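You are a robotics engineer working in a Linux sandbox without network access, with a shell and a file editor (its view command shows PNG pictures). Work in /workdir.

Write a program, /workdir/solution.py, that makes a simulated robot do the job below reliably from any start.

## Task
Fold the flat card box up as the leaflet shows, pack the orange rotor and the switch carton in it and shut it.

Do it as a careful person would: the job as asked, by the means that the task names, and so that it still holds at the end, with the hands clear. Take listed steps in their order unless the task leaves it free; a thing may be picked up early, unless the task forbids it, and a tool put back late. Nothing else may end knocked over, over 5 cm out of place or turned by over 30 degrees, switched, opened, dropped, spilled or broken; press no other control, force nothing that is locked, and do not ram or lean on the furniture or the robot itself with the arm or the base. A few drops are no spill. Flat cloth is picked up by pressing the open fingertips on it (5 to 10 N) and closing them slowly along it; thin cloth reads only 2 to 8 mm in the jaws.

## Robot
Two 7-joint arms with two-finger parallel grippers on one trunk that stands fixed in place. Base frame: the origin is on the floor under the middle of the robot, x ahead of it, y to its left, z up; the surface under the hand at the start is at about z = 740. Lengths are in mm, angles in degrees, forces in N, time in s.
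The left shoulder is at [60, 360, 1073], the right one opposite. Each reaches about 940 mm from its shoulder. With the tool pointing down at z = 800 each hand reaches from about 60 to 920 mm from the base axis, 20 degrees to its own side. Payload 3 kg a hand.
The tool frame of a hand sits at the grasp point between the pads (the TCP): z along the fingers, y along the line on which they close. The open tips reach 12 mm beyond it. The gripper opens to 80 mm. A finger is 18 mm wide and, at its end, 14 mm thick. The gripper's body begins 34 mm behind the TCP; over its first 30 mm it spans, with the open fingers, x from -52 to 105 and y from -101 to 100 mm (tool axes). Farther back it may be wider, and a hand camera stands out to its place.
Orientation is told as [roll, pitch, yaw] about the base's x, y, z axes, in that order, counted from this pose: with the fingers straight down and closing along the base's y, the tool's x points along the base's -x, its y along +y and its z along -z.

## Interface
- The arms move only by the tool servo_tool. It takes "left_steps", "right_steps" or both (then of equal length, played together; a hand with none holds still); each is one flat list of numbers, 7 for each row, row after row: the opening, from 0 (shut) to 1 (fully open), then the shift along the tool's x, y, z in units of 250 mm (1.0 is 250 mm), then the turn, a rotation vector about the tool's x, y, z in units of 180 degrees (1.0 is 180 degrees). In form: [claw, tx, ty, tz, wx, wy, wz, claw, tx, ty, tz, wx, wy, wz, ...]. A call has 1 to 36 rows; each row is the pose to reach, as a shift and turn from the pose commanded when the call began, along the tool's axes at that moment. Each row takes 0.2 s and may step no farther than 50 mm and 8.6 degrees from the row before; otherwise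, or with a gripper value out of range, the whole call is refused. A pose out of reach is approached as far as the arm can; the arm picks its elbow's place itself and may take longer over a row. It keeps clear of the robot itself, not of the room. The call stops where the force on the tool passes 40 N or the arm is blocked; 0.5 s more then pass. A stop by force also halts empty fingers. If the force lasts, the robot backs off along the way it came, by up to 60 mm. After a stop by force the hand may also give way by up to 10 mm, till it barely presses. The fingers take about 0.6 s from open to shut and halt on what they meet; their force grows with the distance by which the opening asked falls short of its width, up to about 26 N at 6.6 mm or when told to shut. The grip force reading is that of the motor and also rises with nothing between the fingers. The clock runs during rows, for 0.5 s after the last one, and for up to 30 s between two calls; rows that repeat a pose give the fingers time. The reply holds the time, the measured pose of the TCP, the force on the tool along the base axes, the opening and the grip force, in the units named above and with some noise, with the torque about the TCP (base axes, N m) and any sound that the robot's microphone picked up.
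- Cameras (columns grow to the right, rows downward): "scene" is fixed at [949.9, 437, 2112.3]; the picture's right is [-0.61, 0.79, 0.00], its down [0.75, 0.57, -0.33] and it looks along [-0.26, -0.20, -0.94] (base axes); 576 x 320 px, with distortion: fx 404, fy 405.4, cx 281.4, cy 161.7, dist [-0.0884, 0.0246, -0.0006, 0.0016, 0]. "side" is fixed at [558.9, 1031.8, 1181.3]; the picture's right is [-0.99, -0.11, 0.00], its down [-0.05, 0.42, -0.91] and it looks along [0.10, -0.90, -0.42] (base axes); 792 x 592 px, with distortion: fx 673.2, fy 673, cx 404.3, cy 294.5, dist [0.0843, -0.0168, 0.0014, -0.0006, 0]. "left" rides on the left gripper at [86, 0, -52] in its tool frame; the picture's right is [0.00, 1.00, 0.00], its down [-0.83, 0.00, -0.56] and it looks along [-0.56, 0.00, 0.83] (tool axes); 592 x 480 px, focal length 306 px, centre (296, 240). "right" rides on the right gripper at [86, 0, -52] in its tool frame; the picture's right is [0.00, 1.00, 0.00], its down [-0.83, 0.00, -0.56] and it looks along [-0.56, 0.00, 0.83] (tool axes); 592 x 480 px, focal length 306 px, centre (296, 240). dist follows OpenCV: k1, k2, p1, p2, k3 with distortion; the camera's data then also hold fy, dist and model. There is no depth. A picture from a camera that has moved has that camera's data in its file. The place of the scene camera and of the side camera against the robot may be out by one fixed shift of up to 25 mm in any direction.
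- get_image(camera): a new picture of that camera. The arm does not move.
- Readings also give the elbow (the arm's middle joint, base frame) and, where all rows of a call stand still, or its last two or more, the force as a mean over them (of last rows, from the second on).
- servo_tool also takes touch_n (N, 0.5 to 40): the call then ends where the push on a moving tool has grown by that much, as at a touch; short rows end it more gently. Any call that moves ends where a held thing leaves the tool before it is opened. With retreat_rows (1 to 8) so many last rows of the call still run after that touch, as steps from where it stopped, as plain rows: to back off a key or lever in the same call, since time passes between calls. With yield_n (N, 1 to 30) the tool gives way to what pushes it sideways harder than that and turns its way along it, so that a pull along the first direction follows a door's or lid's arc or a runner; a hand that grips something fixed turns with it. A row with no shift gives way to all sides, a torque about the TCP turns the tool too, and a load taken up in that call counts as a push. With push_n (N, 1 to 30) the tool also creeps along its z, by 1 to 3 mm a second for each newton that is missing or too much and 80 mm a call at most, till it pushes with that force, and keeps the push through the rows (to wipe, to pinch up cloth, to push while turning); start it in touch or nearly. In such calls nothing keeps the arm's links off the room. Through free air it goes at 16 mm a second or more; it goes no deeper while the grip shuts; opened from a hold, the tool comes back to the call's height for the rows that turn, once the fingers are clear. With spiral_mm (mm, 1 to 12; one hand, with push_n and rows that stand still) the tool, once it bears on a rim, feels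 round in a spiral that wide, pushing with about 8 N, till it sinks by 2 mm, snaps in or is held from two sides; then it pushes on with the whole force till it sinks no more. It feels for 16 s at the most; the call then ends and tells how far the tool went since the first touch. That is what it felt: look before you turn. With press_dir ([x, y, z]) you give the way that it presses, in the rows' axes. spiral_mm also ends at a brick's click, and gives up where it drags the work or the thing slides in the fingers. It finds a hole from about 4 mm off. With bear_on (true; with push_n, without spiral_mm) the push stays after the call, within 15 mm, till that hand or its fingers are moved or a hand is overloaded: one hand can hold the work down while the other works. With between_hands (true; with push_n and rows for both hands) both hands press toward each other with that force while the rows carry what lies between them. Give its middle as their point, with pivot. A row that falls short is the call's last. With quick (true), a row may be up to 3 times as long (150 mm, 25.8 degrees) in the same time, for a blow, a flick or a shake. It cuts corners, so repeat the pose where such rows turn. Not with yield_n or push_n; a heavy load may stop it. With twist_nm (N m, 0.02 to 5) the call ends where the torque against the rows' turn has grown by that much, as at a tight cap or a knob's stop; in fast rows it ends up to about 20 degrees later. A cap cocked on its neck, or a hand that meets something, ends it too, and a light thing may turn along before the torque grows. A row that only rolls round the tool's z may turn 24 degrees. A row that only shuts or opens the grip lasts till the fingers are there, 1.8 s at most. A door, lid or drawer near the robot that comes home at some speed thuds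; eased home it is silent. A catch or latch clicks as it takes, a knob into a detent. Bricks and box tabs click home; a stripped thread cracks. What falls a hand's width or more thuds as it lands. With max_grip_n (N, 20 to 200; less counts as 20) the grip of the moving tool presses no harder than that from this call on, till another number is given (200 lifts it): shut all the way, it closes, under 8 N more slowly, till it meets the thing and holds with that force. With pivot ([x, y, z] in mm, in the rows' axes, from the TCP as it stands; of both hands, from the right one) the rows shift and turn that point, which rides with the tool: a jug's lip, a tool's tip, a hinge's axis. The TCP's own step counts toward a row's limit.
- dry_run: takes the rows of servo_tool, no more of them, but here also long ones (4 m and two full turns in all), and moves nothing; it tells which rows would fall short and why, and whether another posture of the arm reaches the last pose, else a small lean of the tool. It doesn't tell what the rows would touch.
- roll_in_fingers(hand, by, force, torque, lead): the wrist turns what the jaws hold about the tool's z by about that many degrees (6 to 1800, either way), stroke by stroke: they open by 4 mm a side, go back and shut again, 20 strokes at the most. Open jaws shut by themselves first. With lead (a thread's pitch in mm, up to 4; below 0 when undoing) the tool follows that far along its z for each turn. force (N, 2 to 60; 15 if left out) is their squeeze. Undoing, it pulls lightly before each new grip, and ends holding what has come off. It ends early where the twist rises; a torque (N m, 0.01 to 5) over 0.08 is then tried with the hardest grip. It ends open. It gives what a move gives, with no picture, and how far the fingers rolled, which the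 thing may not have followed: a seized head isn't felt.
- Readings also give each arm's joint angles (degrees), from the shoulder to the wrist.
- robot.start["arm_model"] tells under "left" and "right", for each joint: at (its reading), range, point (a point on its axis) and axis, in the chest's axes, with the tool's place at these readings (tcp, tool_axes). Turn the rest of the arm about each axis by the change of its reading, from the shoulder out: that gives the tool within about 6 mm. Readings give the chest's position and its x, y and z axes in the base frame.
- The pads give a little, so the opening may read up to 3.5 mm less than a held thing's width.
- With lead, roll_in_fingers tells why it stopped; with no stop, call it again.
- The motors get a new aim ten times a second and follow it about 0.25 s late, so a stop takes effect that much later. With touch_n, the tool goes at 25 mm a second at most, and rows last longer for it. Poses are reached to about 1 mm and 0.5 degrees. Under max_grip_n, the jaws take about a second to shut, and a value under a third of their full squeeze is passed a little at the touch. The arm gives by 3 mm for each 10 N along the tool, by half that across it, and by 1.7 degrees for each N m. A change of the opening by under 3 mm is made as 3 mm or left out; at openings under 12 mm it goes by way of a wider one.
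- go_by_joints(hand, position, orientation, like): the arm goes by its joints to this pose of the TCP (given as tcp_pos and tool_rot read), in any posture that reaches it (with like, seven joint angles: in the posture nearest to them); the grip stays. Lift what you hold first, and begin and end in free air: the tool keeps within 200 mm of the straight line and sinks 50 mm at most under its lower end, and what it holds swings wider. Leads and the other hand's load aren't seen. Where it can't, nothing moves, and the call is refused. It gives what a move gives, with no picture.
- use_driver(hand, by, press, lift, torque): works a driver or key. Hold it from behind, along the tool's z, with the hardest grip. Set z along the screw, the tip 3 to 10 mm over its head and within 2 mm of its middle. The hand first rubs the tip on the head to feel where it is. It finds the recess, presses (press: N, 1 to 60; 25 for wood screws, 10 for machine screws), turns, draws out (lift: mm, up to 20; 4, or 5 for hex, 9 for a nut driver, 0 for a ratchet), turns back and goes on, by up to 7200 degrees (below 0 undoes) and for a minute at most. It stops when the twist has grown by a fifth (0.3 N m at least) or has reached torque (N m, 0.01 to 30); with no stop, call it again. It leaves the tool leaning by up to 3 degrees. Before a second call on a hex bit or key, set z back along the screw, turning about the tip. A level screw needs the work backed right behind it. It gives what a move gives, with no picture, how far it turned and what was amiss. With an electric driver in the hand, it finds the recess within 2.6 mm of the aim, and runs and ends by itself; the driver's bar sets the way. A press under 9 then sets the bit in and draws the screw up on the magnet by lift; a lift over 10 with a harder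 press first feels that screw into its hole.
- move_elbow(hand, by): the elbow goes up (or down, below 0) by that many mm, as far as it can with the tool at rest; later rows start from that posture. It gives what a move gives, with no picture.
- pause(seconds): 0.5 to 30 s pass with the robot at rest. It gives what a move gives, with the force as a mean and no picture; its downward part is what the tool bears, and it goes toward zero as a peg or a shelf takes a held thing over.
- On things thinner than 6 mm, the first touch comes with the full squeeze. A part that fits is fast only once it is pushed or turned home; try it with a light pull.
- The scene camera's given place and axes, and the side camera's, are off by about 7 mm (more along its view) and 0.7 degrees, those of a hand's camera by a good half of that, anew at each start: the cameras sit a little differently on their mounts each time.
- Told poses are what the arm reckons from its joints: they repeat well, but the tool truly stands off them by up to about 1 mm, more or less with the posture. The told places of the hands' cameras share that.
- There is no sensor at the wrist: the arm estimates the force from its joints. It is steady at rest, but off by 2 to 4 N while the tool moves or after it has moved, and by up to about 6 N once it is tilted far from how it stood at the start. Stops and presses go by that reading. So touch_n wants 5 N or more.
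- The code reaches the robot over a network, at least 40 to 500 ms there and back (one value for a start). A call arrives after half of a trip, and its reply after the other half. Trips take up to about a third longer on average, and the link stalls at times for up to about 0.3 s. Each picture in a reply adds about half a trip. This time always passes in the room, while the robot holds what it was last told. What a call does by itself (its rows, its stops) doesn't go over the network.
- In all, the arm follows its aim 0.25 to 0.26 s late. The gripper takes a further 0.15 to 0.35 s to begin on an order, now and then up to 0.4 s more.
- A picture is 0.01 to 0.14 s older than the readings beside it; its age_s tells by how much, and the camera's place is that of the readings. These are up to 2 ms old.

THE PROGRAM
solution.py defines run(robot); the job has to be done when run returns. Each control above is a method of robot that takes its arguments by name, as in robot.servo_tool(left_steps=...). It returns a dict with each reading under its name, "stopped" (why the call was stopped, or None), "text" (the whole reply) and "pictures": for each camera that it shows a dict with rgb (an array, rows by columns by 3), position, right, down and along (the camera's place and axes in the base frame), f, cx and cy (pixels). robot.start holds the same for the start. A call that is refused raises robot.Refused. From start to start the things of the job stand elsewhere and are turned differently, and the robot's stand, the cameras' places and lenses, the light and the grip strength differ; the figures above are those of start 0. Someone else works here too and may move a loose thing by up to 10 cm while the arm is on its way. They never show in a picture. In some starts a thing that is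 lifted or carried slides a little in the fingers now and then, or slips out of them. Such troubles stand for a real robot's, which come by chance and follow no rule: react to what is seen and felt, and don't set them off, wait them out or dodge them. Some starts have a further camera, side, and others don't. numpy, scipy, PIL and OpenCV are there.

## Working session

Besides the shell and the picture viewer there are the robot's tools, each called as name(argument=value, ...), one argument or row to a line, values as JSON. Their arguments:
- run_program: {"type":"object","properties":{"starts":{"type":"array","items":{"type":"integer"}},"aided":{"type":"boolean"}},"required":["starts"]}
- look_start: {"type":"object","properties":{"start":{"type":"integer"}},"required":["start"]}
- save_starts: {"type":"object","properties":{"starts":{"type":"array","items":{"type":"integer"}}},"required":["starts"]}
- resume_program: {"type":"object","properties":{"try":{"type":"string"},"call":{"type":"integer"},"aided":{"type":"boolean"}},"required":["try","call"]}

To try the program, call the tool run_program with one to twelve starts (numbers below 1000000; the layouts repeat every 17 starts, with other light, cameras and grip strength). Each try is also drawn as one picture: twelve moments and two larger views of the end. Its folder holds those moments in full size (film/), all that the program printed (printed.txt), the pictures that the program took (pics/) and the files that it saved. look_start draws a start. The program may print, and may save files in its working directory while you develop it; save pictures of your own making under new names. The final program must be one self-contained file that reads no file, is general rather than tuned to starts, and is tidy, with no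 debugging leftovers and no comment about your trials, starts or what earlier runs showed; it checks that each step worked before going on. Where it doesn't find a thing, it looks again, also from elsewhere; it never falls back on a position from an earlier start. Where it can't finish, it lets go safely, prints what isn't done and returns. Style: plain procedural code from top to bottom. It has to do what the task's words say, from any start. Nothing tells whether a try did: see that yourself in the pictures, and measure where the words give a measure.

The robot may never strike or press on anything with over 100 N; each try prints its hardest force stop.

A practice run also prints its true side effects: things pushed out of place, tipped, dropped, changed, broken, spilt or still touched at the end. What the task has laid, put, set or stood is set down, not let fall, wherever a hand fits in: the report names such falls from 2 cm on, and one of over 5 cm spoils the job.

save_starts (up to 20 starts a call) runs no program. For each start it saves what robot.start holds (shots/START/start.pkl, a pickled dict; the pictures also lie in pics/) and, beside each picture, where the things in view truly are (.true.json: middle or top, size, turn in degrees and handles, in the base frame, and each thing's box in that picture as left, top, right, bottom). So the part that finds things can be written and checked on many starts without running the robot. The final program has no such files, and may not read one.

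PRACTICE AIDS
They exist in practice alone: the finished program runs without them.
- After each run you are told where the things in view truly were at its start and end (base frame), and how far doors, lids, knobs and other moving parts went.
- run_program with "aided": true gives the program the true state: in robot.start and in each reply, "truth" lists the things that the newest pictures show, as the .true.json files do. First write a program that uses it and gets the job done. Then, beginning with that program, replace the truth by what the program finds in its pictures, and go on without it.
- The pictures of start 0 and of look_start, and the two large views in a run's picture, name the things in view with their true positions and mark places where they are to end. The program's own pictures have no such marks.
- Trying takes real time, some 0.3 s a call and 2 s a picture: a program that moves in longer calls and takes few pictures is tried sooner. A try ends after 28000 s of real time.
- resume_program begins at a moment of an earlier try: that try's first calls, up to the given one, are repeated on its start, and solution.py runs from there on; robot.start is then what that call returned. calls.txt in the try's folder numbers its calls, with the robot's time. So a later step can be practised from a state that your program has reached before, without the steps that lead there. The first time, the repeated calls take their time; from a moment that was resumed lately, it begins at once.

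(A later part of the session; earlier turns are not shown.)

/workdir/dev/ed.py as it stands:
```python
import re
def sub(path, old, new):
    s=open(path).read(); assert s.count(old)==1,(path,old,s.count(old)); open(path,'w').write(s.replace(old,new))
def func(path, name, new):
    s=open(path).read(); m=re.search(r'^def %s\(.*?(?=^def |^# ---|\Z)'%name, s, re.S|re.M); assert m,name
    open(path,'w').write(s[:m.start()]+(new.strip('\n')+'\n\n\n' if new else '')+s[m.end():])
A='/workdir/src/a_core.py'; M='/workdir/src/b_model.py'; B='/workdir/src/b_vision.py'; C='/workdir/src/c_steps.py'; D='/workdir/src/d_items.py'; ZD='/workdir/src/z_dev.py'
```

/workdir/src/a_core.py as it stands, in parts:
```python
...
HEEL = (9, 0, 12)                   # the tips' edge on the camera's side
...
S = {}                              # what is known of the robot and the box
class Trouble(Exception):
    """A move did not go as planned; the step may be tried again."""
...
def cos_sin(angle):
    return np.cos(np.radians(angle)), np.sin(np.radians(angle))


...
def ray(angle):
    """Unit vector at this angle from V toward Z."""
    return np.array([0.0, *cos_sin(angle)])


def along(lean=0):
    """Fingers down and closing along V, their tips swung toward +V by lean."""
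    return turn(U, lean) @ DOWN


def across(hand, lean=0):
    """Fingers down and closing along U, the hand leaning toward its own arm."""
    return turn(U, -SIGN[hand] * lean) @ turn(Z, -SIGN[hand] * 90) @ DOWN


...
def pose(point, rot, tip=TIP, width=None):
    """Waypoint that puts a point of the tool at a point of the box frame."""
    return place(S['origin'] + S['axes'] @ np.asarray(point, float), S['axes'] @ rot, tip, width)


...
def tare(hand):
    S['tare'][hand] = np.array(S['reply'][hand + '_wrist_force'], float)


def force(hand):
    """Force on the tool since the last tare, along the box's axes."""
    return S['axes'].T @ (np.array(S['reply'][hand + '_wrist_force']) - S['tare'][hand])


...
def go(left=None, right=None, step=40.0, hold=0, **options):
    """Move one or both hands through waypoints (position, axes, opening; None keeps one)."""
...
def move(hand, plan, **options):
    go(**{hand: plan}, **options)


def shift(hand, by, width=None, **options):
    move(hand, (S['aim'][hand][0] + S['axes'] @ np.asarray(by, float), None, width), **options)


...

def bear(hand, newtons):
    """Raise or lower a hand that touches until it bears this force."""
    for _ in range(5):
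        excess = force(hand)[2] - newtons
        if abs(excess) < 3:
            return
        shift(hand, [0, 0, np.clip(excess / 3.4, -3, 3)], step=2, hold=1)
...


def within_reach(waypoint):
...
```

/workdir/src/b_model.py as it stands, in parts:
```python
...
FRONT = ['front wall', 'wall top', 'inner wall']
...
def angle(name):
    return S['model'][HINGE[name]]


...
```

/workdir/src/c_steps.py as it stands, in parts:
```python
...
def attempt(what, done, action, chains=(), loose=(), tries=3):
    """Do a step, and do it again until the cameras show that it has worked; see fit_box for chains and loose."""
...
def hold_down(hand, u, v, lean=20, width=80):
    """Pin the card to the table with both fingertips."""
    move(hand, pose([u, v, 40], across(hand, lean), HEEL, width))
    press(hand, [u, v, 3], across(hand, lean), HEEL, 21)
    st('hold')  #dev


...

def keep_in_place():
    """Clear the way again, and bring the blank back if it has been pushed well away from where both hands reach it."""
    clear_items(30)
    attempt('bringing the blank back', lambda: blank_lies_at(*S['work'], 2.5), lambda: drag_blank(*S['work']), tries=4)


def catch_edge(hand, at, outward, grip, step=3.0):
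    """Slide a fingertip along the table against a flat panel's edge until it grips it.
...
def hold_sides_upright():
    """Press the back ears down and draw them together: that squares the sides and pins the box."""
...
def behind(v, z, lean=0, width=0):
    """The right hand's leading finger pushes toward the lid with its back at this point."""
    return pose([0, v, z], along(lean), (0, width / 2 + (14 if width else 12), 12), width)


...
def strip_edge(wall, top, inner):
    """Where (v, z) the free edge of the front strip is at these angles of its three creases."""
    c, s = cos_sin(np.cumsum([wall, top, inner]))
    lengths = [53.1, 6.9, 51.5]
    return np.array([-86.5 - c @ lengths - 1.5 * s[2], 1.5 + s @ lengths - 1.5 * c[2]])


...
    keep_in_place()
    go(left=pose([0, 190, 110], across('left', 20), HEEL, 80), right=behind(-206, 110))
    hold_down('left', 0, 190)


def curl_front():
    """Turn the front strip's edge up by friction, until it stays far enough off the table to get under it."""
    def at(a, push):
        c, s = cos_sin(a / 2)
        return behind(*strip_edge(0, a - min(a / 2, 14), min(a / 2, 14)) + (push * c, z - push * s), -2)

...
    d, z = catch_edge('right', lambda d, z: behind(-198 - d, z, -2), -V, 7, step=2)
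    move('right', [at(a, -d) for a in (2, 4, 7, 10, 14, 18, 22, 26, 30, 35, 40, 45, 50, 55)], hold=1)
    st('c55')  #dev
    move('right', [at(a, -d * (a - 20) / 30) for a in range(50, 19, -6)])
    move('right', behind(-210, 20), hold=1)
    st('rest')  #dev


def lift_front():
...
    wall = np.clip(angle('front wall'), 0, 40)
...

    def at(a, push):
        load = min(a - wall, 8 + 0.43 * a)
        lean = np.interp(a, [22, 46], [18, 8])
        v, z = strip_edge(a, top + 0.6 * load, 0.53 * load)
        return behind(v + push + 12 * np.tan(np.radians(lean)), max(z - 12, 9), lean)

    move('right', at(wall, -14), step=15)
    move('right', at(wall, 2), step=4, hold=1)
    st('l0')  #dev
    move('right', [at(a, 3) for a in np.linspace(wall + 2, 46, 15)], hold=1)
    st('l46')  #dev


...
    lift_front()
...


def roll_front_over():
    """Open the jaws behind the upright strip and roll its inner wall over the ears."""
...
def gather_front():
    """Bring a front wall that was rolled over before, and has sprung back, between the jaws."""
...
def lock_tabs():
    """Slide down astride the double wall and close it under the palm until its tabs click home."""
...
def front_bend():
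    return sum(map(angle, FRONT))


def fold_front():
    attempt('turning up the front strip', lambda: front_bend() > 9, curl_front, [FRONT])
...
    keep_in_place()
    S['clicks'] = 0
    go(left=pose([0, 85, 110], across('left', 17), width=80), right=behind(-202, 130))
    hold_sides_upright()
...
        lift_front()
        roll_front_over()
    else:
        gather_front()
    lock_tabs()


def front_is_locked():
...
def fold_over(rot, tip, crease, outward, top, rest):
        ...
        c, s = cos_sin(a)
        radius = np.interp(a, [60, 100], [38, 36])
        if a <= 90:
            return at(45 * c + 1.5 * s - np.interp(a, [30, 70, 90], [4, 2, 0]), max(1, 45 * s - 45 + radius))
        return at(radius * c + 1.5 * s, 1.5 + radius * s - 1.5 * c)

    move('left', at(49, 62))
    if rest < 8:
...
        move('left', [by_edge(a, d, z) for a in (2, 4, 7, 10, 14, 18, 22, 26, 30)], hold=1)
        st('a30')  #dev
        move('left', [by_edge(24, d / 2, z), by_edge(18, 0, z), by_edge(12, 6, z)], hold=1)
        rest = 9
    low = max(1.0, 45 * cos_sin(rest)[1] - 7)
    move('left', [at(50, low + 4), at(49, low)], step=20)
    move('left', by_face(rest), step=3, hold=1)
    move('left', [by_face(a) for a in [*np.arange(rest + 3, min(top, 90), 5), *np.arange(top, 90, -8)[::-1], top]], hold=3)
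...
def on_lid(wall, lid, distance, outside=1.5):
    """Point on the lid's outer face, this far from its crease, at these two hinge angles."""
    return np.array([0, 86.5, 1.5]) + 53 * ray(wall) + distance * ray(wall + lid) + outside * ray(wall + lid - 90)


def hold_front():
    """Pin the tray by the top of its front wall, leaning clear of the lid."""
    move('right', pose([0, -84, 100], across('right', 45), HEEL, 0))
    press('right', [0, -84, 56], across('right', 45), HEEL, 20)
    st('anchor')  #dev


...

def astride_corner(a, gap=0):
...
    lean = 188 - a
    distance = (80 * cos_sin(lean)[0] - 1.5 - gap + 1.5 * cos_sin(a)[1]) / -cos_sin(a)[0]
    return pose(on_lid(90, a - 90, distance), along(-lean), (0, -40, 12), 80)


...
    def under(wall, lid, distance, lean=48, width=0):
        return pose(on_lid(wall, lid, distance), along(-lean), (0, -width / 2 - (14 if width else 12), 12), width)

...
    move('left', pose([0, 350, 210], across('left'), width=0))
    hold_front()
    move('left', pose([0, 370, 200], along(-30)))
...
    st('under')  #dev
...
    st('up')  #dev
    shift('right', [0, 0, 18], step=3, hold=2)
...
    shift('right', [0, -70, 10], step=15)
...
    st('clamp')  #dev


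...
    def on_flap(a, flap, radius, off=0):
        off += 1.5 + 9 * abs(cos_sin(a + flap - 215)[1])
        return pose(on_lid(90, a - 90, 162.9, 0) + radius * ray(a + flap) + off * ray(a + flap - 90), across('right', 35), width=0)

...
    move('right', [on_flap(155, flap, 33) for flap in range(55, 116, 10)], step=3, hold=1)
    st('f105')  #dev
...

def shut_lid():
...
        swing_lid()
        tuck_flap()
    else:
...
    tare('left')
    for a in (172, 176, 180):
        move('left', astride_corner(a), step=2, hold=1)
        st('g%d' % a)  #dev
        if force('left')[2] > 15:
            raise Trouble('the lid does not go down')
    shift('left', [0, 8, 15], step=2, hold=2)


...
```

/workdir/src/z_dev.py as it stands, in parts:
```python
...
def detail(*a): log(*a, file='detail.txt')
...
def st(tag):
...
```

```bash
cd /workdir; cat > /tmp/e1.py <<'EOF'
exec(open('/workdir/dev/ed.py').read())
func(A,'bear','''
def bear(hand, newtons):
    """Raise or lower a hand that touches until it bears this force."""
    for _ in range(5):
        excess = force(hand)[2] - newtons
        if abs(excess) < 3:
            return
        shift(hand, [0, 0, np.clip(excess / 3.4, -3, 3)], step=2, hold=1)
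    if force(hand)[2] < newtons / 3:
        raise Trouble('the %s hand finds nothing to bear on' % hand)
''')
sub(C,"d, z = catch_edge('left', lambda d, z: at(45 + d, z), outward, 7)","d, z = catch_edge('left', lambda d, z: at(45 + d, z), outward, 10, step=2)")
func(C,'lift_front','''
def lift_front():
    """Get under the edge of the front strip and push the strip upright."""
    wall = np.clip(angle('front wall'), 0, 40)
    top = np.clip(front_bend() - wall, 15, 60)

    def at(a, push):
        load = min(a - wall, 8 + 0.43 * a)
        lean = np.interp(a, [22, 46], [18, 8])
        v, z = strip_edge(a, top + 0.6 * load, 0.53 * load)
        return behind(v + push + 12 * np.tan(np.radians(lean)), max(z - 12, 9), lean)

    move('right', at(wall, -14), step=15)
    move('right', at(wall, 2), step=4, hold=1)
    st('l0')  #dev
    move('right', [at(a, 3) for a in np.linspace(wall + 2, 46, 15)], hold=1)
    st('l46')  #dev


def loosen_front():
    """Lift the front strip once with the lid pinned, so that a light push lifts it when only the ears are held."""
    pin_lid_for_front()
    lift_front()
    shift('right', [0, -85, -25], step=10)
''')
sub(C,'''    keep_in_place()
    go(left=pose([0, 190, 110], across('left', 20), HEEL, 80), right=behind(-206, 110))
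    hold_down('left', 0, 190)
''','''    pin_lid_for_front()
''')
sub(C,'''def curl_front():''','''def pin_lid_for_front():
    keep_in_place()
    go(left=pose([0, 190, 110], across('left', 20), HEEL, 80), right=behind(-206, 110))
    hold_down('left', 0, 190)


def curl_front():''')
func(C,'fold_front','''
def fold_front():
    attempt('turning up the front strip', lambda: front_bend() > 9, curl_front, [FRONT])
    attempt('lifting the front strip', lambda: front_bend() > 30, loosen_front, [FRONT])
    keep_in_place()
    S['clicks'] = 0
    go(left=pose([0, 85, 110], across('left', 17), width=80), right=behind(-202, 130))
    hold_sides_upright()
    if front_bend() < 140:
        bear('left', 12)
        lift_front()
        roll_front_over()
    else:
        gather_front()
    lock_tabs()
''')
func(C,'shut_lid','''
def astride_corner(a, gap=0):
    """The left hand's open jaws hold the back wall upright and the lid at this angle from the table."""
    lean = 188 - a
    distance = (80 * cos_sin(lean)[0] - 1.5 - gap + 1.5 * cos_sin(a)[1]) / -cos_sin(a)[0]
    return pose(on_lid(90, a - 90, distance), along(-lean), (0, -40, 12), 80)


def swing_lid():
    """Swing the lid over the tray with the left hand, pushing far out on it so that the tray does not slide away."""
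    def under(wall, lid, distance, lean=48, width=0):
        return pose(on_lid(wall, lid, distance), along(-lean), (0, -width / 2 - (14 if width else 12), 12), width)

    rest = (angle('back wall') - 4, max(angle('lid') - 4, 0))
    swing = ((26, 0, 153), (34, 1, 152), (42, 2, 151), (50, 5, 150), (65, 10, 150), (80, 15, 150), (88, 20, 150), (90, 28, 150))
    move('left', pose([0, 350, 210], across('left'), width=0))
    hold_front()
    move('left', pose([0, 370, 200], along(-30)))
    move('left', [under(*rest, 215), under(*rest, 154)], step=15)
    st('under')  #dev
    move('left', [under(*point) for point in swing if sum(point[:2]) > sum(rest) + 2] + [under(90, 36, 150), under(90, 44, 150)], step=8, hold=1)
    st('up')  #dev
    shift('right', [0, 0, 18], step=3, hold=2)
    st('let')  #dev
    shift('right', [0, -70, 10], step=15)
    move('left', [under(90, lid, 194 - lid, 92 - lid) for lid in (48, 52, 56, 60)], step=4, hold=1)
    st('a150')  #dev
    move('left', [under(90, 62, 130 - width / 2, 32, width) for width in range(10, 81, 10)], step=4, hold=1)
    st('open')  #dev
    move('left', astride_corner(155, 2), step=3, hold=1)
    st('clamp')  #dev


def tuck_flap():
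    """Bend the flap in with the right hand while the left one lowers the lid, until the flap is behind the front wall."""
    def on_flap(a, flap, radius, off=0):
        off += 1.5 + 9 * abs(cos_sin(a + flap - 215)[1])
        return pose(on_lid(90, a - 90, 162.9, 0) + radius * ray(a + flap) + off * ray(a + flap - 90), across('right', 35), width=0)

    move('right', [pose([0, -150, 160], across('right', 35)), on_flap(155, 50, 33, 25)], step=20)
    move('right', [on_flap(155, flap, 33) for flap in range(55, 116, 10)], step=3, hold=1)
    st('f105')  #dev
    for a, flap, radius in ((159, 116, 33), (163, 115, 31), (166, 113, 25), (168, 109, 20)):
        go(left=astride_corner(a), right=on_flap(a, flap, radius), step=2, hold=1)
        st('g%d' % a)  #dev
    shift('right', [0, -15, 4], step=3)
    shift('right', [0, -80, 20])


def shut_lid():
    if angle('back wall') + angle('lid') < 155:
        swing_lid()
        tuck_flap()
    else:
        position, rot, width = astride_corner(168)
        move('left', (position + [0, 0, 50], rot, width))
        move('left', (position, rot, width), step=4, hold=1)
    tare('left')
    for a in (172, 176, 180):
        move('left', astride_corner(a), step=2, hold=1)
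        st('g%d' % a)  #dev
        if force('left')[2] > 15:
            raise Trouble('the lid does not go down')
    shift('left', [0, 8, 15], step=2, hold=2)
''')
EOF
python3 /tmp/e1.py; ./mk vision 072_start59:354 072_start44:171 072_start43:270 072_start59:391
```

```text
(no output)
```

resume_program(
  try="072_start59",
  call=354,
  aided=true,
)

```text
start 59: the program ran to its end; ended at 698 s after 60 calls; force stops 3, the hardest at 47 N; side effects: none; picture: runs/075_start59/film.png
truly, at the start (base frame, mm): flat card box middle [570.0, 187.0, 741.0], turned 2.0 degrees; orange rotor middle [781.0, -156.0, 749.0], turned -28.0 degrees; flat card box inside top [570.0, 188.0, 743.0], turned 2.0 degrees; switch carton middle [544.0, -175.0, 749.0], turned -119.0 degrees; flat card box back wall middle [566.0, 300.0, 741.0], turned to -0.0 degrees (shut 90.0, open 0.0); flat card box right back ear middle [684.0, 304.0, 741.0], turned to 0.0 degrees (shut 90.0, open 0.0); flat card box right side middle [688.0, 191.0, 741.0], turned to 0.0 degrees (shut 90.0, open 0.0); flat card box lid middle [562.0, 408.0, 741.0], turned to 0.0 degrees (shut 90.0, open 0.0); flat card box right lid wing middle [669.0, 415.0, 741.0], turned to 0.0 degrees (shut 90.0, open 0.0); flat card box left back ear middle [448.0, 295.0, 741.0], turned to 0.0 degrees (shut 90.0, open 0.0); flat card box left side middle [452.0, 182.0, 741.0], turned to 0.0 degrees (shut 90.0, open 0.0); flat card box left lid wing middle [454.0, 407.0, 741.0], turned to 0.0 degrees (shut 90.0, open 0.0); flat card box front wall middle [575.0, 74.0, 741.0], turned to -0.0 degrees (shut 90.0, open 0.0); flat card box right front ear middle [693.0, 79.0, 741.0], turned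 to -0.0 degrees (shut 90.0, open 0.0); leaflet middle [910.0, 194.0, 873.0], turned -90.0 degrees; flat card box lid flap middle [557.0, 511.0, 741.0], turned to 0.0 degrees (shut 90.0, open 0.0)
truly, at the end (base frame, mm): flat card box middle [474.0, 192.0, 741.0], turned 1.0 degrees; orange rotor middle [508.0, 215.0, 752.0], turned 45.0 degrees; flat card box inside top [474.0, 193.0, 743.0], turned 1.0 degrees; switch carton middle [433.0, 172.0, 752.0], turned -89.0 degrees; flat card box wall top middle [475.0, 108.0, 795.0], turned to 89.3 degrees (shut 90.0, open 0.0); flat card box front wall middle [476.0, 105.0, 768.0], turned to 89.5 degrees (shut 90.0, open 0.0); flat card box inner wall middle [475.0, 112.0, 768.0], turned to 89.9 degrees (shut 90.0, open 0.0); flat card box lid flap middle [473.0, 252.0, 955.0], turned to 32.7 degrees (shut 90.0, open 0.0); flat card box lid middle [473.0, 289.0, 862.0], turned to 53.1 degrees (shut 90.0, open 0.0); flat card box right front ear middle [538.0, 109.0, 768.0], turned to 89.6 degrees (shut 90.0, open 0.0); flat card box left lid wing middle [385.0, 267.0, 860.0], turned to 88.0 degrees (shut 90.0, open 0.0); flat card box right lid wing middle [561.0, 270.0, 860.0], turned to 88.1 degrees (shut 90.0, open 0.0); flat card box left side middle [382.0, 190.0, 768.0], turned to 89.3 degrees (shut 90.0, open 0.0); flat card box right side middle [566.0, 193.0, 768.0], turned to 89.3 degrees (shut 90.0, open 0.0); flat card box back wall middle [473.0, 295.0, 763.0], turned to 52.0 degrees (shut 90.0, open 0.0); flat card box left back ear middle [411.0, 274.0, 768.0], turned to 89.1 degrees (shut 90.0, open 0.0)
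truly, parts that move: flat card box back wall turns from 90 (shut) to 0 (open) degrees: -0 at the start, -0 to 90.5 on the way, 52 at the end; flat card box right back ear turns from 90 (shut) to 0 (open) degrees: 0 at the start, 0 to 90.9 on the way, 88.9 at the end; flat card box right side turns from 90 (shut) to 0 (open) degrees: 0 at the start, 0 to 89.3 on the way, 89.3 at the end; flat card box lid turns from 90 (shut) to 0 (open) degrees: 0 at the start, -0.7 to 90.7 on the way, 53.1 at the end; flat card box right lid wing turns from 90 (shut) to 0 (open) degrees: 0 at the start, 0 to 89.4 on the way, 88.1 at the end; flat card box left back ear turns from 90 (shut) to 0 (open) degrees: 0 at the start, 0 to 97.9 on the way, 89.1 at the end; flat card box left side turns from 90 (shut) to 0 (open) degrees: 0 at the start, 0 to 89.3 on the way, 89.3 at the end; flat card box left lid wing turns from 90 (shut) to 0 (open) degrees: 0 at the start, 0 to 88.1 on the way, 88 at the end
shutting the lid: stopped in row 3 (left hand): the force on the tool passed its limit at 43 N
shutting the lid: stopped in row 17 (left hand): the force on the tool passed its limit at 47 N
shutting the lid: stopped in row 17 (left hand): the force on the tool passed its limit at 43 N
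Not done: shutting the lid, and all that follows it.
```

```bash
cd /workdir; cat > dev/R <<'EOF'
#!/bin/bash
# R try [from-line] [n]: detail of a resumed try, compact
cat /workdir/runs/$1/detail.txt | sed -E 's/ t=[0-9]+//; s/sw[-0-9\/]+ //; s/  */ /g' | tail -n +${2:-1} | head -${3:-50} | cut -c1-${4:-150}
EOF
chmod +x dev/R; dev/R 075_start59 1 32
```

```text
anchor #366 R 0 -77 62.8 F -1 2 23 | 0 -2 y2 Ns=89 Fs=89 NF=90 FF=90 NB=88 FB=88 fw=90 wt=88 iw=91 bw=24 flap=50 Nw=88 Fw=89
under #368 L 0 288 66.6 F 1 0 0 R 0 -77 62.7 F -1 2 23 | 0 -2 y2 flap=56
up #370 R 0 -77 62.7 F 0 2 22 | 0 -3 y2 bw=90 lid=43 flap=55
let #371 R -1 -78 72.6 F 0 1 2 | 0 -3 y2 wt=89 iw=90
a150 #373 L 0 -19 117.1 F 2 -1 3 R -1 -147 83.3 F -1 2 1 | 0 -6 y2 lid=58
open #374 L 3 51 80.9 F 1 -9 32 w77 R -1 -147 83.6 F 0 2 2 | 4 41 y2 NB=89 FB=89 bw=87 lid=91 flap=14 Fw=88
 >> stopped in row 3 (left hand): the force on the tool passed its limit at 43 N 
trouble #375 L 4 53 83.1 F 0 0 11 w79 R -1 -147 83.4 F -1 2 0 | 5 44 y2 flap=17
home out 13 #378 | 4 41 y2 NB=88 FB=88 bw=52 lid=53 flap=25
home out 15 #382 | 0 0 y2 
== shuttlid #384 box 471 214 1.9 e -0.5 -0.1 0.0 Ns=90/89 Fs=90/89 NF=90/90 FF=90/90 NB=90/88 FB=90/88 fw=90/90 wt=90/89 iw=90/90 bw=50/52 lid=53/53 f
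anchor #390 R -1 -77 62.7 F -2 1 21 | 0 0 y2 
under #392 R -1 -77 62.7 F -2 0 22 | 0 0 y2 
 >> stopped in row 17 (left hand): the force on the tool passed its limit at 47 N 
trouble #393 R 0 -78 61.9 F -1 3 3 | 2 -16 y2 NB=91 FB=91 lid=59 flap=32
home out 14 #396 | 2 -16 y2 NB=89 FB=89 lid=53
== shuttlid #398 box 473 198 1.8 e -0.0 -0.4 0.2 flap=0/32 
anchor #404 R -1 -77 62.4 F -4 0 20 | 0 0 y2 fw=90
under #406 R -1 -77 62.4 F -3 0 20 | 0 0 y2 
 >> stopped in row 17 (left hand): the force on the tool passed its limit at 43 N 
trouble #407 R 1 -80 62.9 F -1 0 5 | 2 -2 y1 t1 NB=98 bw=62 lid=60 flap=33
home out 12 #410 | 1 -6 y1 NB=89 fw=90 bw=52 lid=53
== shuttlid #412 box 474 191 0.9 e -0.3 -0.5 -0.1 
```

```bash
cd /workdir; cat > /tmp/e1.py <<'EOF'
exec(open('/workdir/dev/ed.py').read())
func(C,'swing_lid','''
def swing_lid():
    """Swing the lid over the tray with the left hand, pushing far out on it so that the tray does not slide away."""
    def under(a, distance=150, width=0):
        lid = max(np.interp(a, [26, 44, 55, 108, 118], [0, 2, 5, 20, 28]), a - 90, angle('lid') + 3 * (a > rest + 6))
        tip = (0, -width / 2 - (14 if width else 12), 12)
        return pose(on_lid(a - lid, lid, distance), along(-min(48, 177 - a)), tip, width)

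    rest = angle('back wall') + angle('lid') - 4
    move('left', pose([0, 350, 210], across('left'), width=0))
    hold_front()
    move('left', pose([0, 370, 200], along(-30)))
    move('left', [under(rest, 215), under(rest, 154)], step=15)
    st('under')  #dev
    move('left', [under(a, np.interp(a, [26, 55], [153, 150])) for a in np.linspace(rest + 4, 118, 10)], step=8, hold=1)
    move('left', [under(118, width=width) for width in range(10, 81, 10)] + [under(a, width=80) for a in (126, 134)], step=8, hold=1)
    st('up')  #dev
    shift('right', [0, 0, 18], step=3, hold=2)
    st('let')  #dev
    shift('right', [0, -70, 10], step=15)
    move('left', [under(a, 284 - a, 80) for a in (138, 142, 146, 150, 154)], step=4)
    st('a154')  #dev
    move('left', under(155, 88, 80), step=4, hold=1)
    st('slid')  #dev
    move('left', astride_corner(155, 2), step=3, hold=1)
    st('clamp')  #dev
''')
EOF
python3 /tmp/e1.py; ./mk vision 072_start59:354 072_start44:171 072_start43:270 072_start59:391
```

```text
(no output)
```

resume_program(
  try="072_start59",
  call=354,
  aided=true,
)

```text
start 59: the program ran to its end; ended at 654 s after 38 calls; force stops 0; side effects: none; picture: runs/076_start59/film.png
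truly, at the start (base frame, mm): flat card box middle [570.0, 187.0, 741.0], turned 2.0 degrees; orange rotor middle [781.0, -156.0, 749.0], turned -28.0 degrees; flat card box inside top [570.0, 188.0, 743.0], turned 2.0 degrees; switch carton middle [544.0, -175.0, 749.0], turned -119.0 degrees; flat card box back wall middle [566.0, 300.0, 741.0], turned to -0.0 degrees (shut 90.0, open 0.0); flat card box right back ear middle [684.0, 304.0, 741.0], turned to 0.0 degrees (shut 90.0, open 0.0); flat card box right side middle [688.0, 191.0, 741.0], turned to 0.0 degrees (shut 90.0, open 0.0); flat card box lid middle [562.0, 408.0, 741.0], turned to 0.0 degrees (shut 90.0, open 0.0); flat card box right lid wing middle [669.0, 415.0, 741.0], turned to 0.0 degrees (shut 90.0, open 0.0); flat card box left back ear middle [448.0, 295.0, 741.0], turned to 0.0 degrees (shut 90.0, open 0.0); flat card box left side middle [452.0, 182.0, 741.0], turned to 0.0 degrees (shut 90.0, open 0.0); flat card box left lid wing middle [454.0, 407.0, 741.0], turned to 0.0 degrees (shut 90.0, open 0.0); flat card box front wall middle [575.0, 74.0, 741.0], turned to -0.0 degrees (shut 90.0, open 0.0); flat card box right front ear middle [693.0, 79.0, 741.0], turned to -0.0 degrees (shut 90.0, open 0.0); leaflet middle [910.0, 194.0, 873.0], turned -90.0 degrees; flat card box lid flap middle [557.0, 511.0, 741.0], turned to 0.0 degrees (shut 90.0, open 0.0)
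truly, at the end (base frame, mm): flat card box middle [469.0, 170.0, 741.0], turned 2.0 degrees; orange rotor middle [501.0, 201.0, 752.0], turned 47.0 degrees; switch carton middle [428.0, 148.0, 752.0], turned -88.0 degrees; flat card box wall top middle [472.0, 86.0, 795.0], turned to 89.5 degrees (shut 90.0, open 0.0); flat card box lid flap middle [471.0, 94.0, 774.0], turned to 87.8 degrees (shut 90.0, open 0.0); flat card box front wall middle [472.0, 83.0, 768.0], turned to 89.5 degrees (shut 90.0, open 0.0); flat card box inner wall middle [471.0, 90.0, 768.0], turned to 89.7 degrees (shut 90.0, open 0.0); flat card box right front ear middle [534.0, 88.0, 768.0], turned to 89.6 degrees (shut 90.0, open 0.0); flat card box lid middle [468.0, 177.0, 795.0], turned to 91.8 degrees (shut 90.0, open 0.0); flat card box left lid wing middle [381.0, 170.0, 775.0], turned to 88.0 degrees (shut 90.0, open 0.0); flat card box right lid wing middle [556.0, 176.0, 775.0], turned to 89.2 degrees (shut 90.0, open 0.0); flat card box left side middle [377.0, 167.0, 768.0], turned to 89.2 degrees (shut 90.0, open 0.0); flat card box right side middle [561.0, 173.0, 768.0], turned to 89.2 degrees (shut 90.0, open 0.0); flat card box back wall middle [466.0, 257.0, 768.0], turned to 87.6 degrees (shut 90.0, open 0.0); flat card box left back ear middle [403.0, 251.0, 768.0], turned to 89.5 degrees (shut 90.0, open 0.0); flat card box right back ear middle [528.0, 255.0, 768.0], turned to 89.5 degrees (shut 90.0, open 0.0)
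truly, parts that move: flat card box back wall turns from 90 (shut) to 0 (open) degrees: -0 at the start, -0 to 90.5 on the way, 87.6 at the end; flat card box right back ear turns from 90 (shut) to 0 (open) degrees: 0 at the start, 0 to 90 on the way, 89.5 at the end; flat card box right side turns from 90 (shut) to 0 (open) degrees: 0 at the start, 0 to 89.2 on the way, 89.2 at the end; flat card box lid turns from 90 (shut) to 0 (open) degrees: 0 at the start, -0.7 to 91.8 on the way, 91.8 at the end; flat card box right lid wing turns from 90 (shut) to 0 (open) degrees: 0 at the start, 0 to 89.4 on the way, 89.2 at the end; flat card box left back ear turns from 90 (shut) to 0 (open) degrees: 0 at the start, 0 to 90 on the way, 89.5 at the end; flat card box left side turns from 90 (shut) to 0 (open) degrees: 0 at the start, 0 to 89.2 on the way, 89.2 at the end; flat card box left lid wing turns from 90 (shut) to 0 (open) degrees: 0 at the start, 0 to 88 on the way, 88 at the end
The box is folded, packed and shut.
```

```bash
cd /workdir; dev/R 076_start59 1 32
```

```text
anchor #366 R 0 -77 62.7 F -1 2 22 | 0 -2 y2 Ns=89 Fs=89 NF=90 FF=90 NB=88 FB=88 fw=90 wt=88 iw=91 bw=24 flap=50 Nw=88 Fw=89
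under #368 L -1 289 62.0 F 1 -1 1 R 0 -77 62.7 F -1 1 22 | 0 -2 y2 flap=60
up #371 L 0 23 127.4 F 1 0 0 w80 R 0 -77 62.6 F -1 0 22 | 0 -2 y2 wt=89 iw=90 bw=90 lid=43 flap=55
let #372 L 0 23 127.6 F 1 0 1 w80 R -1 -78 72.1 F 0 2 3 | 0 -3 y2 NB=90
a154 #374 L 1 20 92.9 F 1 -1 2 w80 R -1 -147 82.6 F 0 1 1 | 0 -5 y2 FB=90 lid=62
slid #375 L 0 58 73.7 F 1 -2 2 w80 R -1 -147 82.6 F 0 1 1 | -1 -4 y2 
clamp #376 L 0 57 64.9 F 1 0 2 w80 R -1 -147 82.6 F 0 1 1 | 0 -5 y2 
f105 #378 L 0 57 64.8 F 0 3 0 w80 R 0 -71 90.3 F 0 -3 3 | 0 1 y2 bw=88 lid=68 flap=106
g159 #379 L 0 54 64.1 F 2 2 1 w80 R 0 -73 79.3 F 0 -2 4 | 1 0 y2 bw=90 lid=69 flap=112
g163 #380 L 0 52 61.9 F 1 2 2 w80 R 1 -75 70.1 F 0 -2 2 | 1 0 y2 lid=73 flap=111
g166 #381 L 0 51 60.5 F 0 3 2 w80 R 1 -78 67.7 F -2 -2 2 | 1 0 y2 lid=75 flap=108
g168 #382 L 0 51 59.1 F 0 4 2 w80 R 1 -80 67.5 F 0 -2 2 | 1 0 y2 lid=78 flap=103
g172 #385 L 0 50 56.6 F 1 1 3 w80 R 1 -175 92.0 F 0 2 2 | 0 -3 y2 bw=87 lid=84 flap=92
g176 #386 L 0 49 53.9 F 0 -1 1 w80 R 1 -175 92.0 F 0 2 2 | 0 -3 y2 lid=88 flap=90
g180 #387 L 0 48 51.4 F 1 -1 2 w80 R 1 -175 92.0 F 0 2 2 | 0 -3 y2 lid=92 flap=88
home out 44 #390 | 0 -3 y2 
== shuttlid #392 box 469 170 2.0 e 0.0 0.1 0.1 Ns=90/89 Fs=90/89 NF=90/90 FF=90/90 NB=90/90 FB=90/90 fw=90/90 wt=90/90 iw=90/90 bw=90/88 lid=88/92 fla
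```

resume_program(
  try="072_start59",
  call=391,
  aided=true,
)

```text
start 59: the program ran to its end; ended at 751 s after 52 calls; force stops 3, the hardest at 53 N; side effects: none; picture: runs/077_start59/film.png
truly, at the start (base frame, mm): flat card box middle [570.0, 187.0, 741.0], turned 2.0 degrees; orange rotor middle [781.0, -156.0, 749.0], turned -28.0 degrees; flat card box inside top [570.0, 188.0, 743.0], turned 2.0 degrees; switch carton middle [544.0, -175.0, 749.0], turned -119.0 degrees; flat card box back wall middle [566.0, 300.0, 741.0], turned to -0.0 degrees (shut 90.0, open 0.0); flat card box right back ear middle [684.0, 304.0, 741.0], turned to 0.0 degrees (shut 90.0, open 0.0); flat card box right side middle [688.0, 191.0, 741.0], turned to 0.0 degrees (shut 90.0, open 0.0); flat card box lid middle [562.0, 408.0, 741.0], turned to 0.0 degrees (shut 90.0, open 0.0); flat card box right lid wing middle [669.0, 415.0, 741.0], turned to 0.0 degrees (shut 90.0, open 0.0); flat card box left back ear middle [448.0, 295.0, 741.0], turned to 0.0 degrees (shut 90.0, open 0.0); flat card box left side middle [452.0, 182.0, 741.0], turned to 0.0 degrees (shut 90.0, open 0.0); flat card box left lid wing middle [454.0, 407.0, 741.0], turned to 0.0 degrees (shut 90.0, open 0.0); flat card box front wall middle [575.0, 74.0, 741.0], turned to -0.0 degrees (shut 90.0, open 0.0); flat card box right front ear middle [693.0, 79.0, 741.0], turned to -0.0 degrees (shut 90.0, open 0.0); leaflet middle [910.0, 194.0, 873.0], turned -90.0 degrees; flat card box lid flap middle [557.0, 511.0, 741.0], turned to 0.0 degrees (shut 90.0, open 0.0)
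truly, at the end (base frame, mm): flat card box middle [471.0, 113.0, 741.0], turned 0.0 degrees; orange rotor middle [504.0, 142.0, 752.0], turned 30.0 degrees; flat card box inside top [471.0, 115.0, 743.0], turned 0.0 degrees; switch carton middle [430.0, 100.0, 752.0], turned -90.0 degrees; flat card box wall top middle [470.0, 30.0, 794.0], turned to 91.9 degrees (shut 90.0, open 0.0); flat card box front wall middle [470.0, 27.0, 768.0], turned to 89.5 degrees (shut 90.0, open 0.0); flat card box lid middle [471.0, 221.0, 863.0], turned to 47.7 degrees (shut 90.0, open 0.0); flat card box inner wall middle [470.0, 34.0, 768.0], turned to 87.4 degrees (shut 90.0, open 0.0); flat card box lid flap middle [471.0, 188.0, 951.0], turned to 61.5 degrees (shut 90.0, open 0.0); flat card box left lid wing middle [384.0, 201.0, 864.0], turned to 88.0 degrees (shut 90.0, open 0.0); flat card box right lid wing middle [559.0, 200.0, 864.0], turned to 88.3 degrees (shut 90.0, open 0.0); flat card box left side middle [379.0, 114.0, 768.0], turned to 89.9 degrees (shut 90.0, open 0.0); flat card box right side middle [562.0, 113.0, 768.0], turned to 89.7 degrees (shut 90.0, open 0.0); flat card box back wall middle [471.0, 217.0, 762.0], turned to 51.0 degrees (shut 90.0, open 0.0); flat card box left back ear middle [409.0, 198.0, 768.0], turned to 89.1 degrees (shut 90.0, open 0.0); flat card box right back ear middle [534.0, 197.0, 768.0], turned to 88.9 degrees (shut 90.0, open 0.0)
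truly, parts that move: flat card box back wall turns from 90 (shut) to 0 (open) degrees: -0 at the start, -0 to 90.5 on the way, 51 at the end; flat card box right back ear turns from 90 (shut) to 0 (open) degrees: 0 at the start, 0 to 96.7 on the way, 88.9 at the end; flat card box right side turns from 90 (shut) to 0 (open) degrees: 0 at the start, 0 to 89.7 on the way, 89.7 at the end; flat card box lid turns from 90 (shut) to 0 (open) degrees: 0 at the start, 0 to 85 on the way, 47.7 at the end; flat card box right lid wing turns from 90 (shut) to 0 (open) degrees: 0 at the start, 0 to 89.4 on the way, 88.3 at the end; flat card box left back ear turns from 90 (shut) to 0 (open) degrees: 0 at the start, 0 to 96.5 on the way, 89.1 at the end; flat card box left side turns from 90 (shut) to 0 (open) degrees: 0 at the start, 0 to 89.9 on the way, 89.9 at the end; flat card box left lid wing turns from 90 (shut) to 0 (open) degrees: 0 at the start, 0 to 88 on the way, 88 at the end
shutting the lid: stopped in row 16 (left hand): the force on the tool passed its limit at 53 N
shutting the lid: stopped in row 15 (left hand): the force on the tool passed its limit at 48 N
shutting the lid: stopped in row 15 (left hand): the force on the tool passed its limit at 50 N
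Not done: shutting the lid, and all that follows it.
```

resume_program(
  try="072_start44",
  call=171,
  aided=true,
)

```text
start 44: the program ran to its end; ended at 844 s after 244 calls; force stops 0; side effects: none; picture: runs/078_start44/film.png
truly, at the start (base frame, mm): flat card box middle [644.0, 115.0, 741.0], turned 8.0 degrees; orange rotor middle [599.0, -127.0, 749.0], turned -50.0 degrees; flat card box inside top [644.0, 117.0, 743.0], turned 8.0 degrees; switch carton middle [620.0, -261.0, 749.0], turned -137.0 degrees; flat card box lid middle [615.0, 335.0, 741.0], turned to 0.0 degrees (shut 90.0, open 0.0); flat card box back wall middle [629.0, 228.0, 741.0], turned to -0.0 degrees (shut 90.0, open 0.0); flat card box left lid wing middle [508.0, 324.0, 741.0], turned to 0.0 degrees (shut 90.0, open 0.0); flat card box left back ear middle [512.0, 211.0, 741.0], turned to 0.0 degrees (shut 90.0, open 0.0); flat card box right lid wing middle [721.0, 352.0, 741.0], turned to 0.0 degrees (shut 90.0, open 0.0); flat card box right back ear middle [746.0, 243.0, 741.0], turned to 0.0 degrees (shut 90.0, open 0.0); flat card box lid flap middle [601.0, 437.0, 741.0], turned to 0.0 degrees (shut 90.0, open 0.0); flat card box left side middle [527.0, 100.0, 741.0], turned to 0.0 degrees (shut 90.0, open 0.0); flat card box inner wall middle [667.0, -56.0, 741.0], turned to -0.0 degrees (shut 90.0, open 0.0); flat card box right side middle [762.0, 131.0, 741.0], turned to 0.0 degrees (shut 90.0, open 0.0); flat card box left front ear middle [542.0, -12.0, 741.0], turned to -0.0 degrees (shut 90.0, open 0.0); flat card box wall top middle [663.0, -26.0, 741.0], turned to -0.0 degrees (shut 90.0, open 0.0)
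truly, at the end (base frame, mm): flat card box middle [469.0, 176.0, 741.0], turned 1.0 degrees; orange rotor middle [503.0, 203.0, 752.0], turned 45.0 degrees; flat card box inside top [469.0, 178.0, 743.0], turned 1.0 degrees; switch carton middle [428.0, 155.0, 752.0], turned -89.0 degrees; flat card box wall top middle [471.0, 93.0, 795.0], turned to 89.5 degrees (shut 90.0, open 0.0); flat card box lid flap middle [470.0, 101.0, 774.0], turned to 87.9 degrees (shut 90.0, open 0.0); flat card box front wall middle [471.0, 90.0, 768.0], turned to 89.5 degrees (shut 90.0, open 0.0); flat card box inner wall middle [470.0, 97.0, 768.0], turned to 89.7 degrees (shut 90.0, open 0.0); flat card box left front ear middle [408.0, 92.0, 768.0], turned to 89.6 degrees (shut 90.0, open 0.0); flat card box right front ear middle [533.0, 94.0, 768.0], turned to 89.6 degrees (shut 90.0, open 0.0); flat card box lid middle [469.0, 184.0, 795.0], turned to 91.7 degrees (shut 90.0, open 0.0); flat card box left lid wing middle [382.0, 179.0, 775.0], turned to 89.7 degrees (shut 90.0, open 0.0); flat card box right lid wing middle [555.0, 181.0, 775.0], turned to 92.5 degrees (shut 90.0, open 0.0); flat card box left side middle [377.0, 175.0, 768.0], turned to 89.2 degrees (shut 90.0, open 0.0); flat card box right side middle [561.0, 178.0, 768.0], turned to 89.2 degrees (shut 90.0, open 0.0); flat card box back wall middle [468.0, 264.0, 768.0], turned to 87.6 degrees (shut 90.0, open 0.0)
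truly, parts that move: flat card box lid turns from 90 (shut) to 0 (open) degrees: 0 at the start, -1 to 91.7 on the way, 91.7 at the end; flat card box back wall turns from 90 (shut) to 0 (open) degrees: -0 at the start, -0.4 to 90.5 on the way, 87.6 at the end; flat card box left lid wing turns from 90 (shut) to 0 (open) degrees: 0 at the start, 0 to 167.2 on the way, 89.7 at the end; flat card box left back ear turns from 90 (shut) to 0 (open) degrees: 0 at the start, -1.7 to 168.9 on the way, 89.5 at the end; flat card box right lid wing turns from 90 (shut) to 0 (open) degrees: 0 at the start, 0 to 172 on the way, 92.5 at the end; flat card box right back ear turns from 90 (shut) to 0 (open) degrees: 0 at the start, 0 to 169.5 on the way, 89.5 at the end; flat card box lid flap turns from 90 (shut) to 0 (open) degrees: 0 at the start, 0 to 114.6 on the way, 87.9 at the end; flat card box left side turns from 90 (shut) to 0 (open) degrees: 0 at the start, 0 to 135.8 on the way, 89.2 at the end
The box is folded, packed and shut.
```

resume_program(
  try="072_start43",
  call=270,
  aided=true,
)

```text
start 43: the program ran to its end; ended at 995 s after 245 calls; force stops 0; side effects: none; picture: runs/079_start43/film.png
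truly, at the start (base frame, mm): flat card box middle [655.0, -17.0, 741.0], turned -7.0 degrees; orange rotor middle [915.0, -151.0, 749.0], turned -81.0 degrees; flat card box inside top [655.0, -15.0, 743.0], turned -7.0 degrees; switch carton middle [570.0, -297.0, 749.0], turned 144.0 degrees; flat card box left back ear middle [550.0, 109.0, 741.0], turned to 0.0 degrees (shut 90.0, open 0.0); flat card box left lid wing middle [574.0, 219.0, 741.0], turned to 0.0 degrees (shut 90.0, open 0.0); flat card box left side middle [537.0, -3.0, 741.0], turned to 0.0 degrees (shut 90.0, open 0.0); flat card box left front ear middle [525.0, -115.0, 741.0], turned to -0.0 degrees (shut 90.0, open 0.0); flat card box back wall middle [668.0, 96.0, 741.0], turned to -0.0 degrees (shut 90.0, open 0.0); flat card box lid middle [680.0, 203.0, 741.0], turned to 0.0 degrees (shut 90.0, open 0.0); flat card box inner wall middle [635.0, -188.0, 741.0], turned to -0.0 degrees (shut 90.0, open 0.0); flat card box wall top middle [639.0, -159.0, 741.0], turned to -0.0 degrees (shut 90.0, open 0.0); flat card box front wall middle [642.0, -129.0, 741.0], turned to -0.0 degrees (shut 90.0, open 0.0); flat card box lid flap middle [692.0, 306.0, 741.0], turned to 0.0 degrees (shut 90.0, open 0.0); flat card box right back ear middle [785.0, 82.0, 741.0], turned to 0.0 degrees (shut 90.0, open 0.0); flat card box right lid wing middle [787.0, 194.0, 741.0], turned to 0.0 degrees (shut 90.0, open 0.0)
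truly, at the end (base frame, mm): flat card box middle [594.0, 87.0, 741.0], turned -2.0 degrees; orange rotor middle [629.0, 113.0, 752.0], turned -47.0 degrees; flat card box inside top [595.0, 89.0, 743.0], turned -2.0 degrees; switch carton middle [553.0, 70.0, 752.0], turned -91.0 degrees; flat card box wall top middle [592.0, 3.0, 795.0], turned to 87.4 degrees (shut 90.0, open 0.0); flat card box lid flap middle [592.0, 11.0, 774.0], turned to 88.3 degrees (shut 90.0, open 0.0); flat card box front wall middle [592.0, 0.0, 768.0], turned to 89.5 degrees (shut 90.0, open 0.0); flat card box inner wall middle [592.0, 7.0, 769.0], turned to 91.8 degrees (shut 90.0, open 0.0); flat card box left front ear middle [530.0, 5.0, 768.0], turned to 89.6 degrees (shut 90.0, open 0.0); flat card box right front ear middle [655.0, 2.0, 768.0], turned to 89.6 degrees (shut 90.0, open 0.0); flat card box lid middle [595.0, 94.0, 795.0], turned to 91.5 degrees (shut 90.0, open 0.0); flat card box left lid wing middle [507.0, 92.0, 774.0], turned to 88.7 degrees (shut 90.0, open 0.0); flat card box right lid wing middle [682.0, 88.0, 774.0], turned to 89.4 degrees (shut 90.0, open 0.0); flat card box left side middle [503.0, 89.0, 768.0], turned to 89.2 degrees (shut 90.0, open 0.0); flat card box right side middle [686.0, 84.0, 768.0], turned to 89.2 degrees (shut 90.0, open 0.0); flat card box back wall middle [597.0, 174.0, 768.0], turned to 88.1 degrees (shut 90.0, open 0.0)
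truly, parts that move: flat card box left back ear turns from 90 (shut) to 0 (open) degrees: 0 at the start, -2.7 to 171.5 on the way, 90.1 at the end; flat card box left lid wing turns from 90 (shut) to 0 (open) degrees: 0 at the start, 0 to 166 on the way, 88.7 at the end; flat card box left side turns from 90 (shut) to 0 (open) degrees: 0 at the start, -1.1 to 136.5 on the way, 89.2 at the end; flat card box left front ear turns from 90 (shut) to 0 (open) degrees: -0 at the start, -2.6 to 164.8 on the way, 89.6 at the end; flat card box back wall turns from 90 (shut) to 0 (open) degrees: -0 at the start, -0.2 to 90.5 on the way, 88.1 at the end; flat card box lid turns from 90 (shut) to 0 (open) degrees: 0 at the start, -0.7 to 91.5 on the way, 91.5 at the end; flat card box inner wall turns from 90 (shut) to 0 (open) degrees: -0 at the start, -0 to 107.7 on the way, 91.8 at the end; flat card box wall top turns from 90 (shut) to 0 (open) degrees: -0 at the start, -0.2 to 98.7 on the way, 87.4 at the end
packing the rotor: the rotor lies too far away
The box is folded, packed and shut.
```

```bash
cd /workdir; dev/R 077_start59 1 36; dev/L 078; dev/L 079; dev/R 078_start44 1 16
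```

```text
anchor #403 R -1 -77 62.5 F 1 1 20 | 0 0 y2 Ns=89 Fs=89 NF=90 NB=88 FB=89 fw=90 wt=91 iw=88 bw=51 lid=48 flap=61 Nw=88 Fw=89
under #405 R 0 -77 62.4 F -1 2 23 | 0 0 y2 
 >> stopped in row 16 (left hand): the force on the tool passed its limit at 53 N 
trouble #407 L 4 46 144.5 F 4 2 1 w80 R 1 -79 62.9 F 1 1 2 | 1 -3 y1 NB=94 FB=96 bw=70 lid=55
home out 41 #410 | 1 -4 y1 NB=89 FB=89 bw=51 lid=48
== shuttlid #412 box 468 130 1.0 e -0.8 -0.5 -0.1 Ns=90/90 Fs=90/90 NF=90/90 FF=90 NB=90/89 FB=90/89 fw=90/90 wt=90/92 iw=90/88 bw=49/51 lid=48/48 fla
anchor #417 R 0 -78 62.6 F 0 1 21 | 0 0 y1 
under #419 R -1 -78 62.4 F 0 2 20 | 0 0 y1 
 >> stopped in row 15 (left hand): the force on the tool passed its limit at 48 N 
trouble #421 L 0 46 142.9 F 1 0 1 w80 R 1 -80 62.6 F 0 0 5 | 2 -4 y1 NB=93 FB=93 bw=69 lid=56 Fw=88
home out 40 #424 | 2 -4 y1 NB=89 FB=89 bw=51 lid=48
== shuttlid #426 box 469 125 0.6 e -0.8 -0.9 -0.2 
anchor #432 R 0 -77 62.4 F 1 2 22 | 1 1 y1 
under #434 R -1 -76 62.4 F -1 3 23 | 1 0 y1 
 >> stopped in row 15 (left hand): the force on the tool passed its limit at 50 N 
trouble #436 L 2 44 144.4 F 2 -1 5 w80 R 0 -79 61.7 F 0 2 1 | 1 -9 y0 NB=96 FB=97 bw=67 lid=57
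home out 38 #439 | 2 -12 y0 NB=89 FB=89 bw=51 lid=48
== shuttlid #441 box 470 113 -0.6 e -0.4 -0.5 -0.3 bw=44/51 lid=55/48 
# 078_start44
liftifrontstrip #187 t=360 box 470 177 1.3 e -0.3 0.1 0.0 Ns=74/74 Fs=73/74 NF=86/86 FF=89/89 NB=89/90 FB=90/90 fw=16/16 wt=23/22 iw=1/6 
foldiandlockifrontwall #234 t=462 box 471 181 1.4 e -0.1 -0.5 0.1 Ns=88/89 Fs=89/89 FF=84/90 fw=87/90 wt=91/88 iw=98/91 
offaim left [ 0.4 0.2 -2.6]
foldifarwing #263 t=521 box 471 183 2.1 e -0.5 0.0 0.1 FF=90/90 iw=90/91 Fw=92/93 
foldinearwing #292 t=580 box 472 183 1.6 e 0.1 0.1 0 Nw=89/90 
foldiflap #328 t=650 box 473 182 1.6 e 0.3 -1.0 0.1 flap=55/58 
raisibackwall #345 t=687 box 472 181 1.6 e -0.1 -1.5 0.0 bw=22/24 flap=45/50 
packicarto #362 t=724 box 469 181 1.0 e -0.2 -0.5 0.2 
inside carton -42 -19 90 [0. 0.]
packirotor #381 t=762 box 469 181 1.0 e -0.5 -0.5 0.2 
inside rotor 35 28 90 [0. 0.]
shuttlid #415 t=843 box 469 182 1.0 e -0.8 5.2 0.0 bw=94/88 lid=85/92 flap=63/88 
# 079_start43
foldinearwing #304 t=582 box 595 91 -0.8 e -0.4 -0.3 0.4 Ns=90/89 Fs=90/89 NF=90/90 FF=90/90 NB=90/92 FB=90/89 fw=90/90 wt=90/87 iw=90/92 Nw=10/9 Fw=88/90 
foldinearwing #323 t=621 box 595 91 -1.0 e -0.5 -0.4 0.3 Nw=88/89 
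foldiflap #361 t=694 box 597 91 -0.9 e -0.3 -1.0 0.3 flap=53/56 
raisibackwall #378 t=730 box 597 91 -0.9 e -0.5 -0.5 0.2 bw=25/25 flap=53/51 
packicarto #395 t=765 box 594 91 -1.5 e -0.4 0.6 0.4 
inside carton -41 -16 88 [0. 0.]
drawirotorneare #409 t=788 box 594 92 -1.6 e -0.7 0.7 0.4 rotor 911 -150 -33 carton 552 89 90
drawirotorneare #421 t=808 box 594 92 -1.5 e -0.6 0.8 0.4 rotor 911 -151 -33 carton 552 91 88
drawirotorneare #433 t=828 box 594 92 -1.5 e -0.4 0.8 0.4 rotor 894 -155 -33 carton 552 91 90
drawirotorneare #445 t=848 box 594 92 -1.5 e -0.5 0.8 0.4 rotor 843 -169 147 carton 552 90 90
TROUBLE packing the rotor the rotor lies too far away
packirotor #453 t=860 box 594 91 -1.5 e -0.4 0.3 0.4 
drawirotorneare #465 t=880 box 594 91 -1.5 e -0.4 0.4 0.4 rotor 790 -180 148 carton 552 89 90
packirotor #482 t=913 box 594 91 -1.5 e -0.6 0.4 0.4 
inside rotor 36 29 88 [0. 0.]
shuttlid #515 t=994 box 594 87 -1.2 e -0.5 0 0.4 bw=90/88 lid=89/92 flap=70/88 
hold #179 L 0 182 5.7 F -1 1 21 w80 R 0 -218 109.9 F -1 -1 1 | 0 0 y1 Ns=74 Fs=74 NF=86 FF=89 NB=90 FB=90 wt=14 iw=5
l0 #181 L 0 182 5.7 F 0 1 21 w80 R -1 -204 5.6 F -3 -4 3 | 0 0 y1 
l46 #182 L 0 182 5.7 F -1 2 22 w80 R 0 -132 84.5 F -2 -2 1 | 0 0 y1 t1 fw=40 wt=47 iw=16
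home out -17 #185 | 0 0 y1 fw=16 wt=22 iw=6
== liftifrontstrip #187 box 470 177 1.3 e -0.3 0.1 0.0 Ns=74/74 Fs=73/74 NF=86/86 FF=89/89 NB=89/90 FB=90/90 fw=16/16 wt=23/22 iw=1/6 
ears held #200 L 3 85 43.9 F -4 2 22 w49 R 0 -214 130.4 F -1 1 0 | 1 0 y1 Ns=88 Fs=88
l0 #204 L 3 86 45.4 F 0 2 17 w50 R 0 -189 38.1 F -1 0 2 | 1 0 y1 Ns=87
l46 #205 L 3 86 45.4 F 0 2 18 w50 R 0 -123 84.5 F 1 -1 2 | 1 0 y1 fw=53 wt=41 iw=12
psi25 #210 L 3 85 43.4 F -1 1 23 w49 R 0 -79 60.7 F -2 -2 3 w42 | 2 1 y1 Ns=88 Fs=88 NF=90 FF=90 fw=90 wt=51 iw=14
B z30 w38 #213 L 3 86 42.9 F -2 2 17 w48 R 0 -68 33.0 F -2 0 7 w38 gap21 block-body | 2 2 y1 Ns=90 Fs=90 NB=92 FB=92 wt=93 iw=33
 >> stopped in row 4 (right hand): the held thing left the tool
B z24 w30 #215 L 4 85 42.8 F 2 0 24 w51 R 0 -71 27.2 F -4 -1 6 w29 gap20 block-body | 2 3 y1 Ns=92 Fs=92 NB=94 FB=93 wt=98 iw=46
B z15 w27 #216 L 4 86 42.8 F 2 1 24 w51 R 1 -73 17.9 F 0 2 4 w27 | 2 3 y1 iw=57
B z14 w22 #219 L 1 144 94.5 F 0 2 1 w52 R 0 -75 15.3 F -1 0 4 w24 | 1 2 y1 Ns=90 Fs=90 NB=90 FB=90 fw=89 wt=95 iw=66
B z14 w17 #220 L 1 144 94.6 F 0 2 0 w52 R 0 -78 15.8 F -2 2 4 w19 | 0 1 y1 Ns=89 Fs=89 wt=83 iw=83
B z13 w13 #221 L 1 144 94.5 F 0 2 0 w52 R 1 -80 15.9 F 0 3 6 w14 | 1 2 y1 wt=72 iw=100
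```

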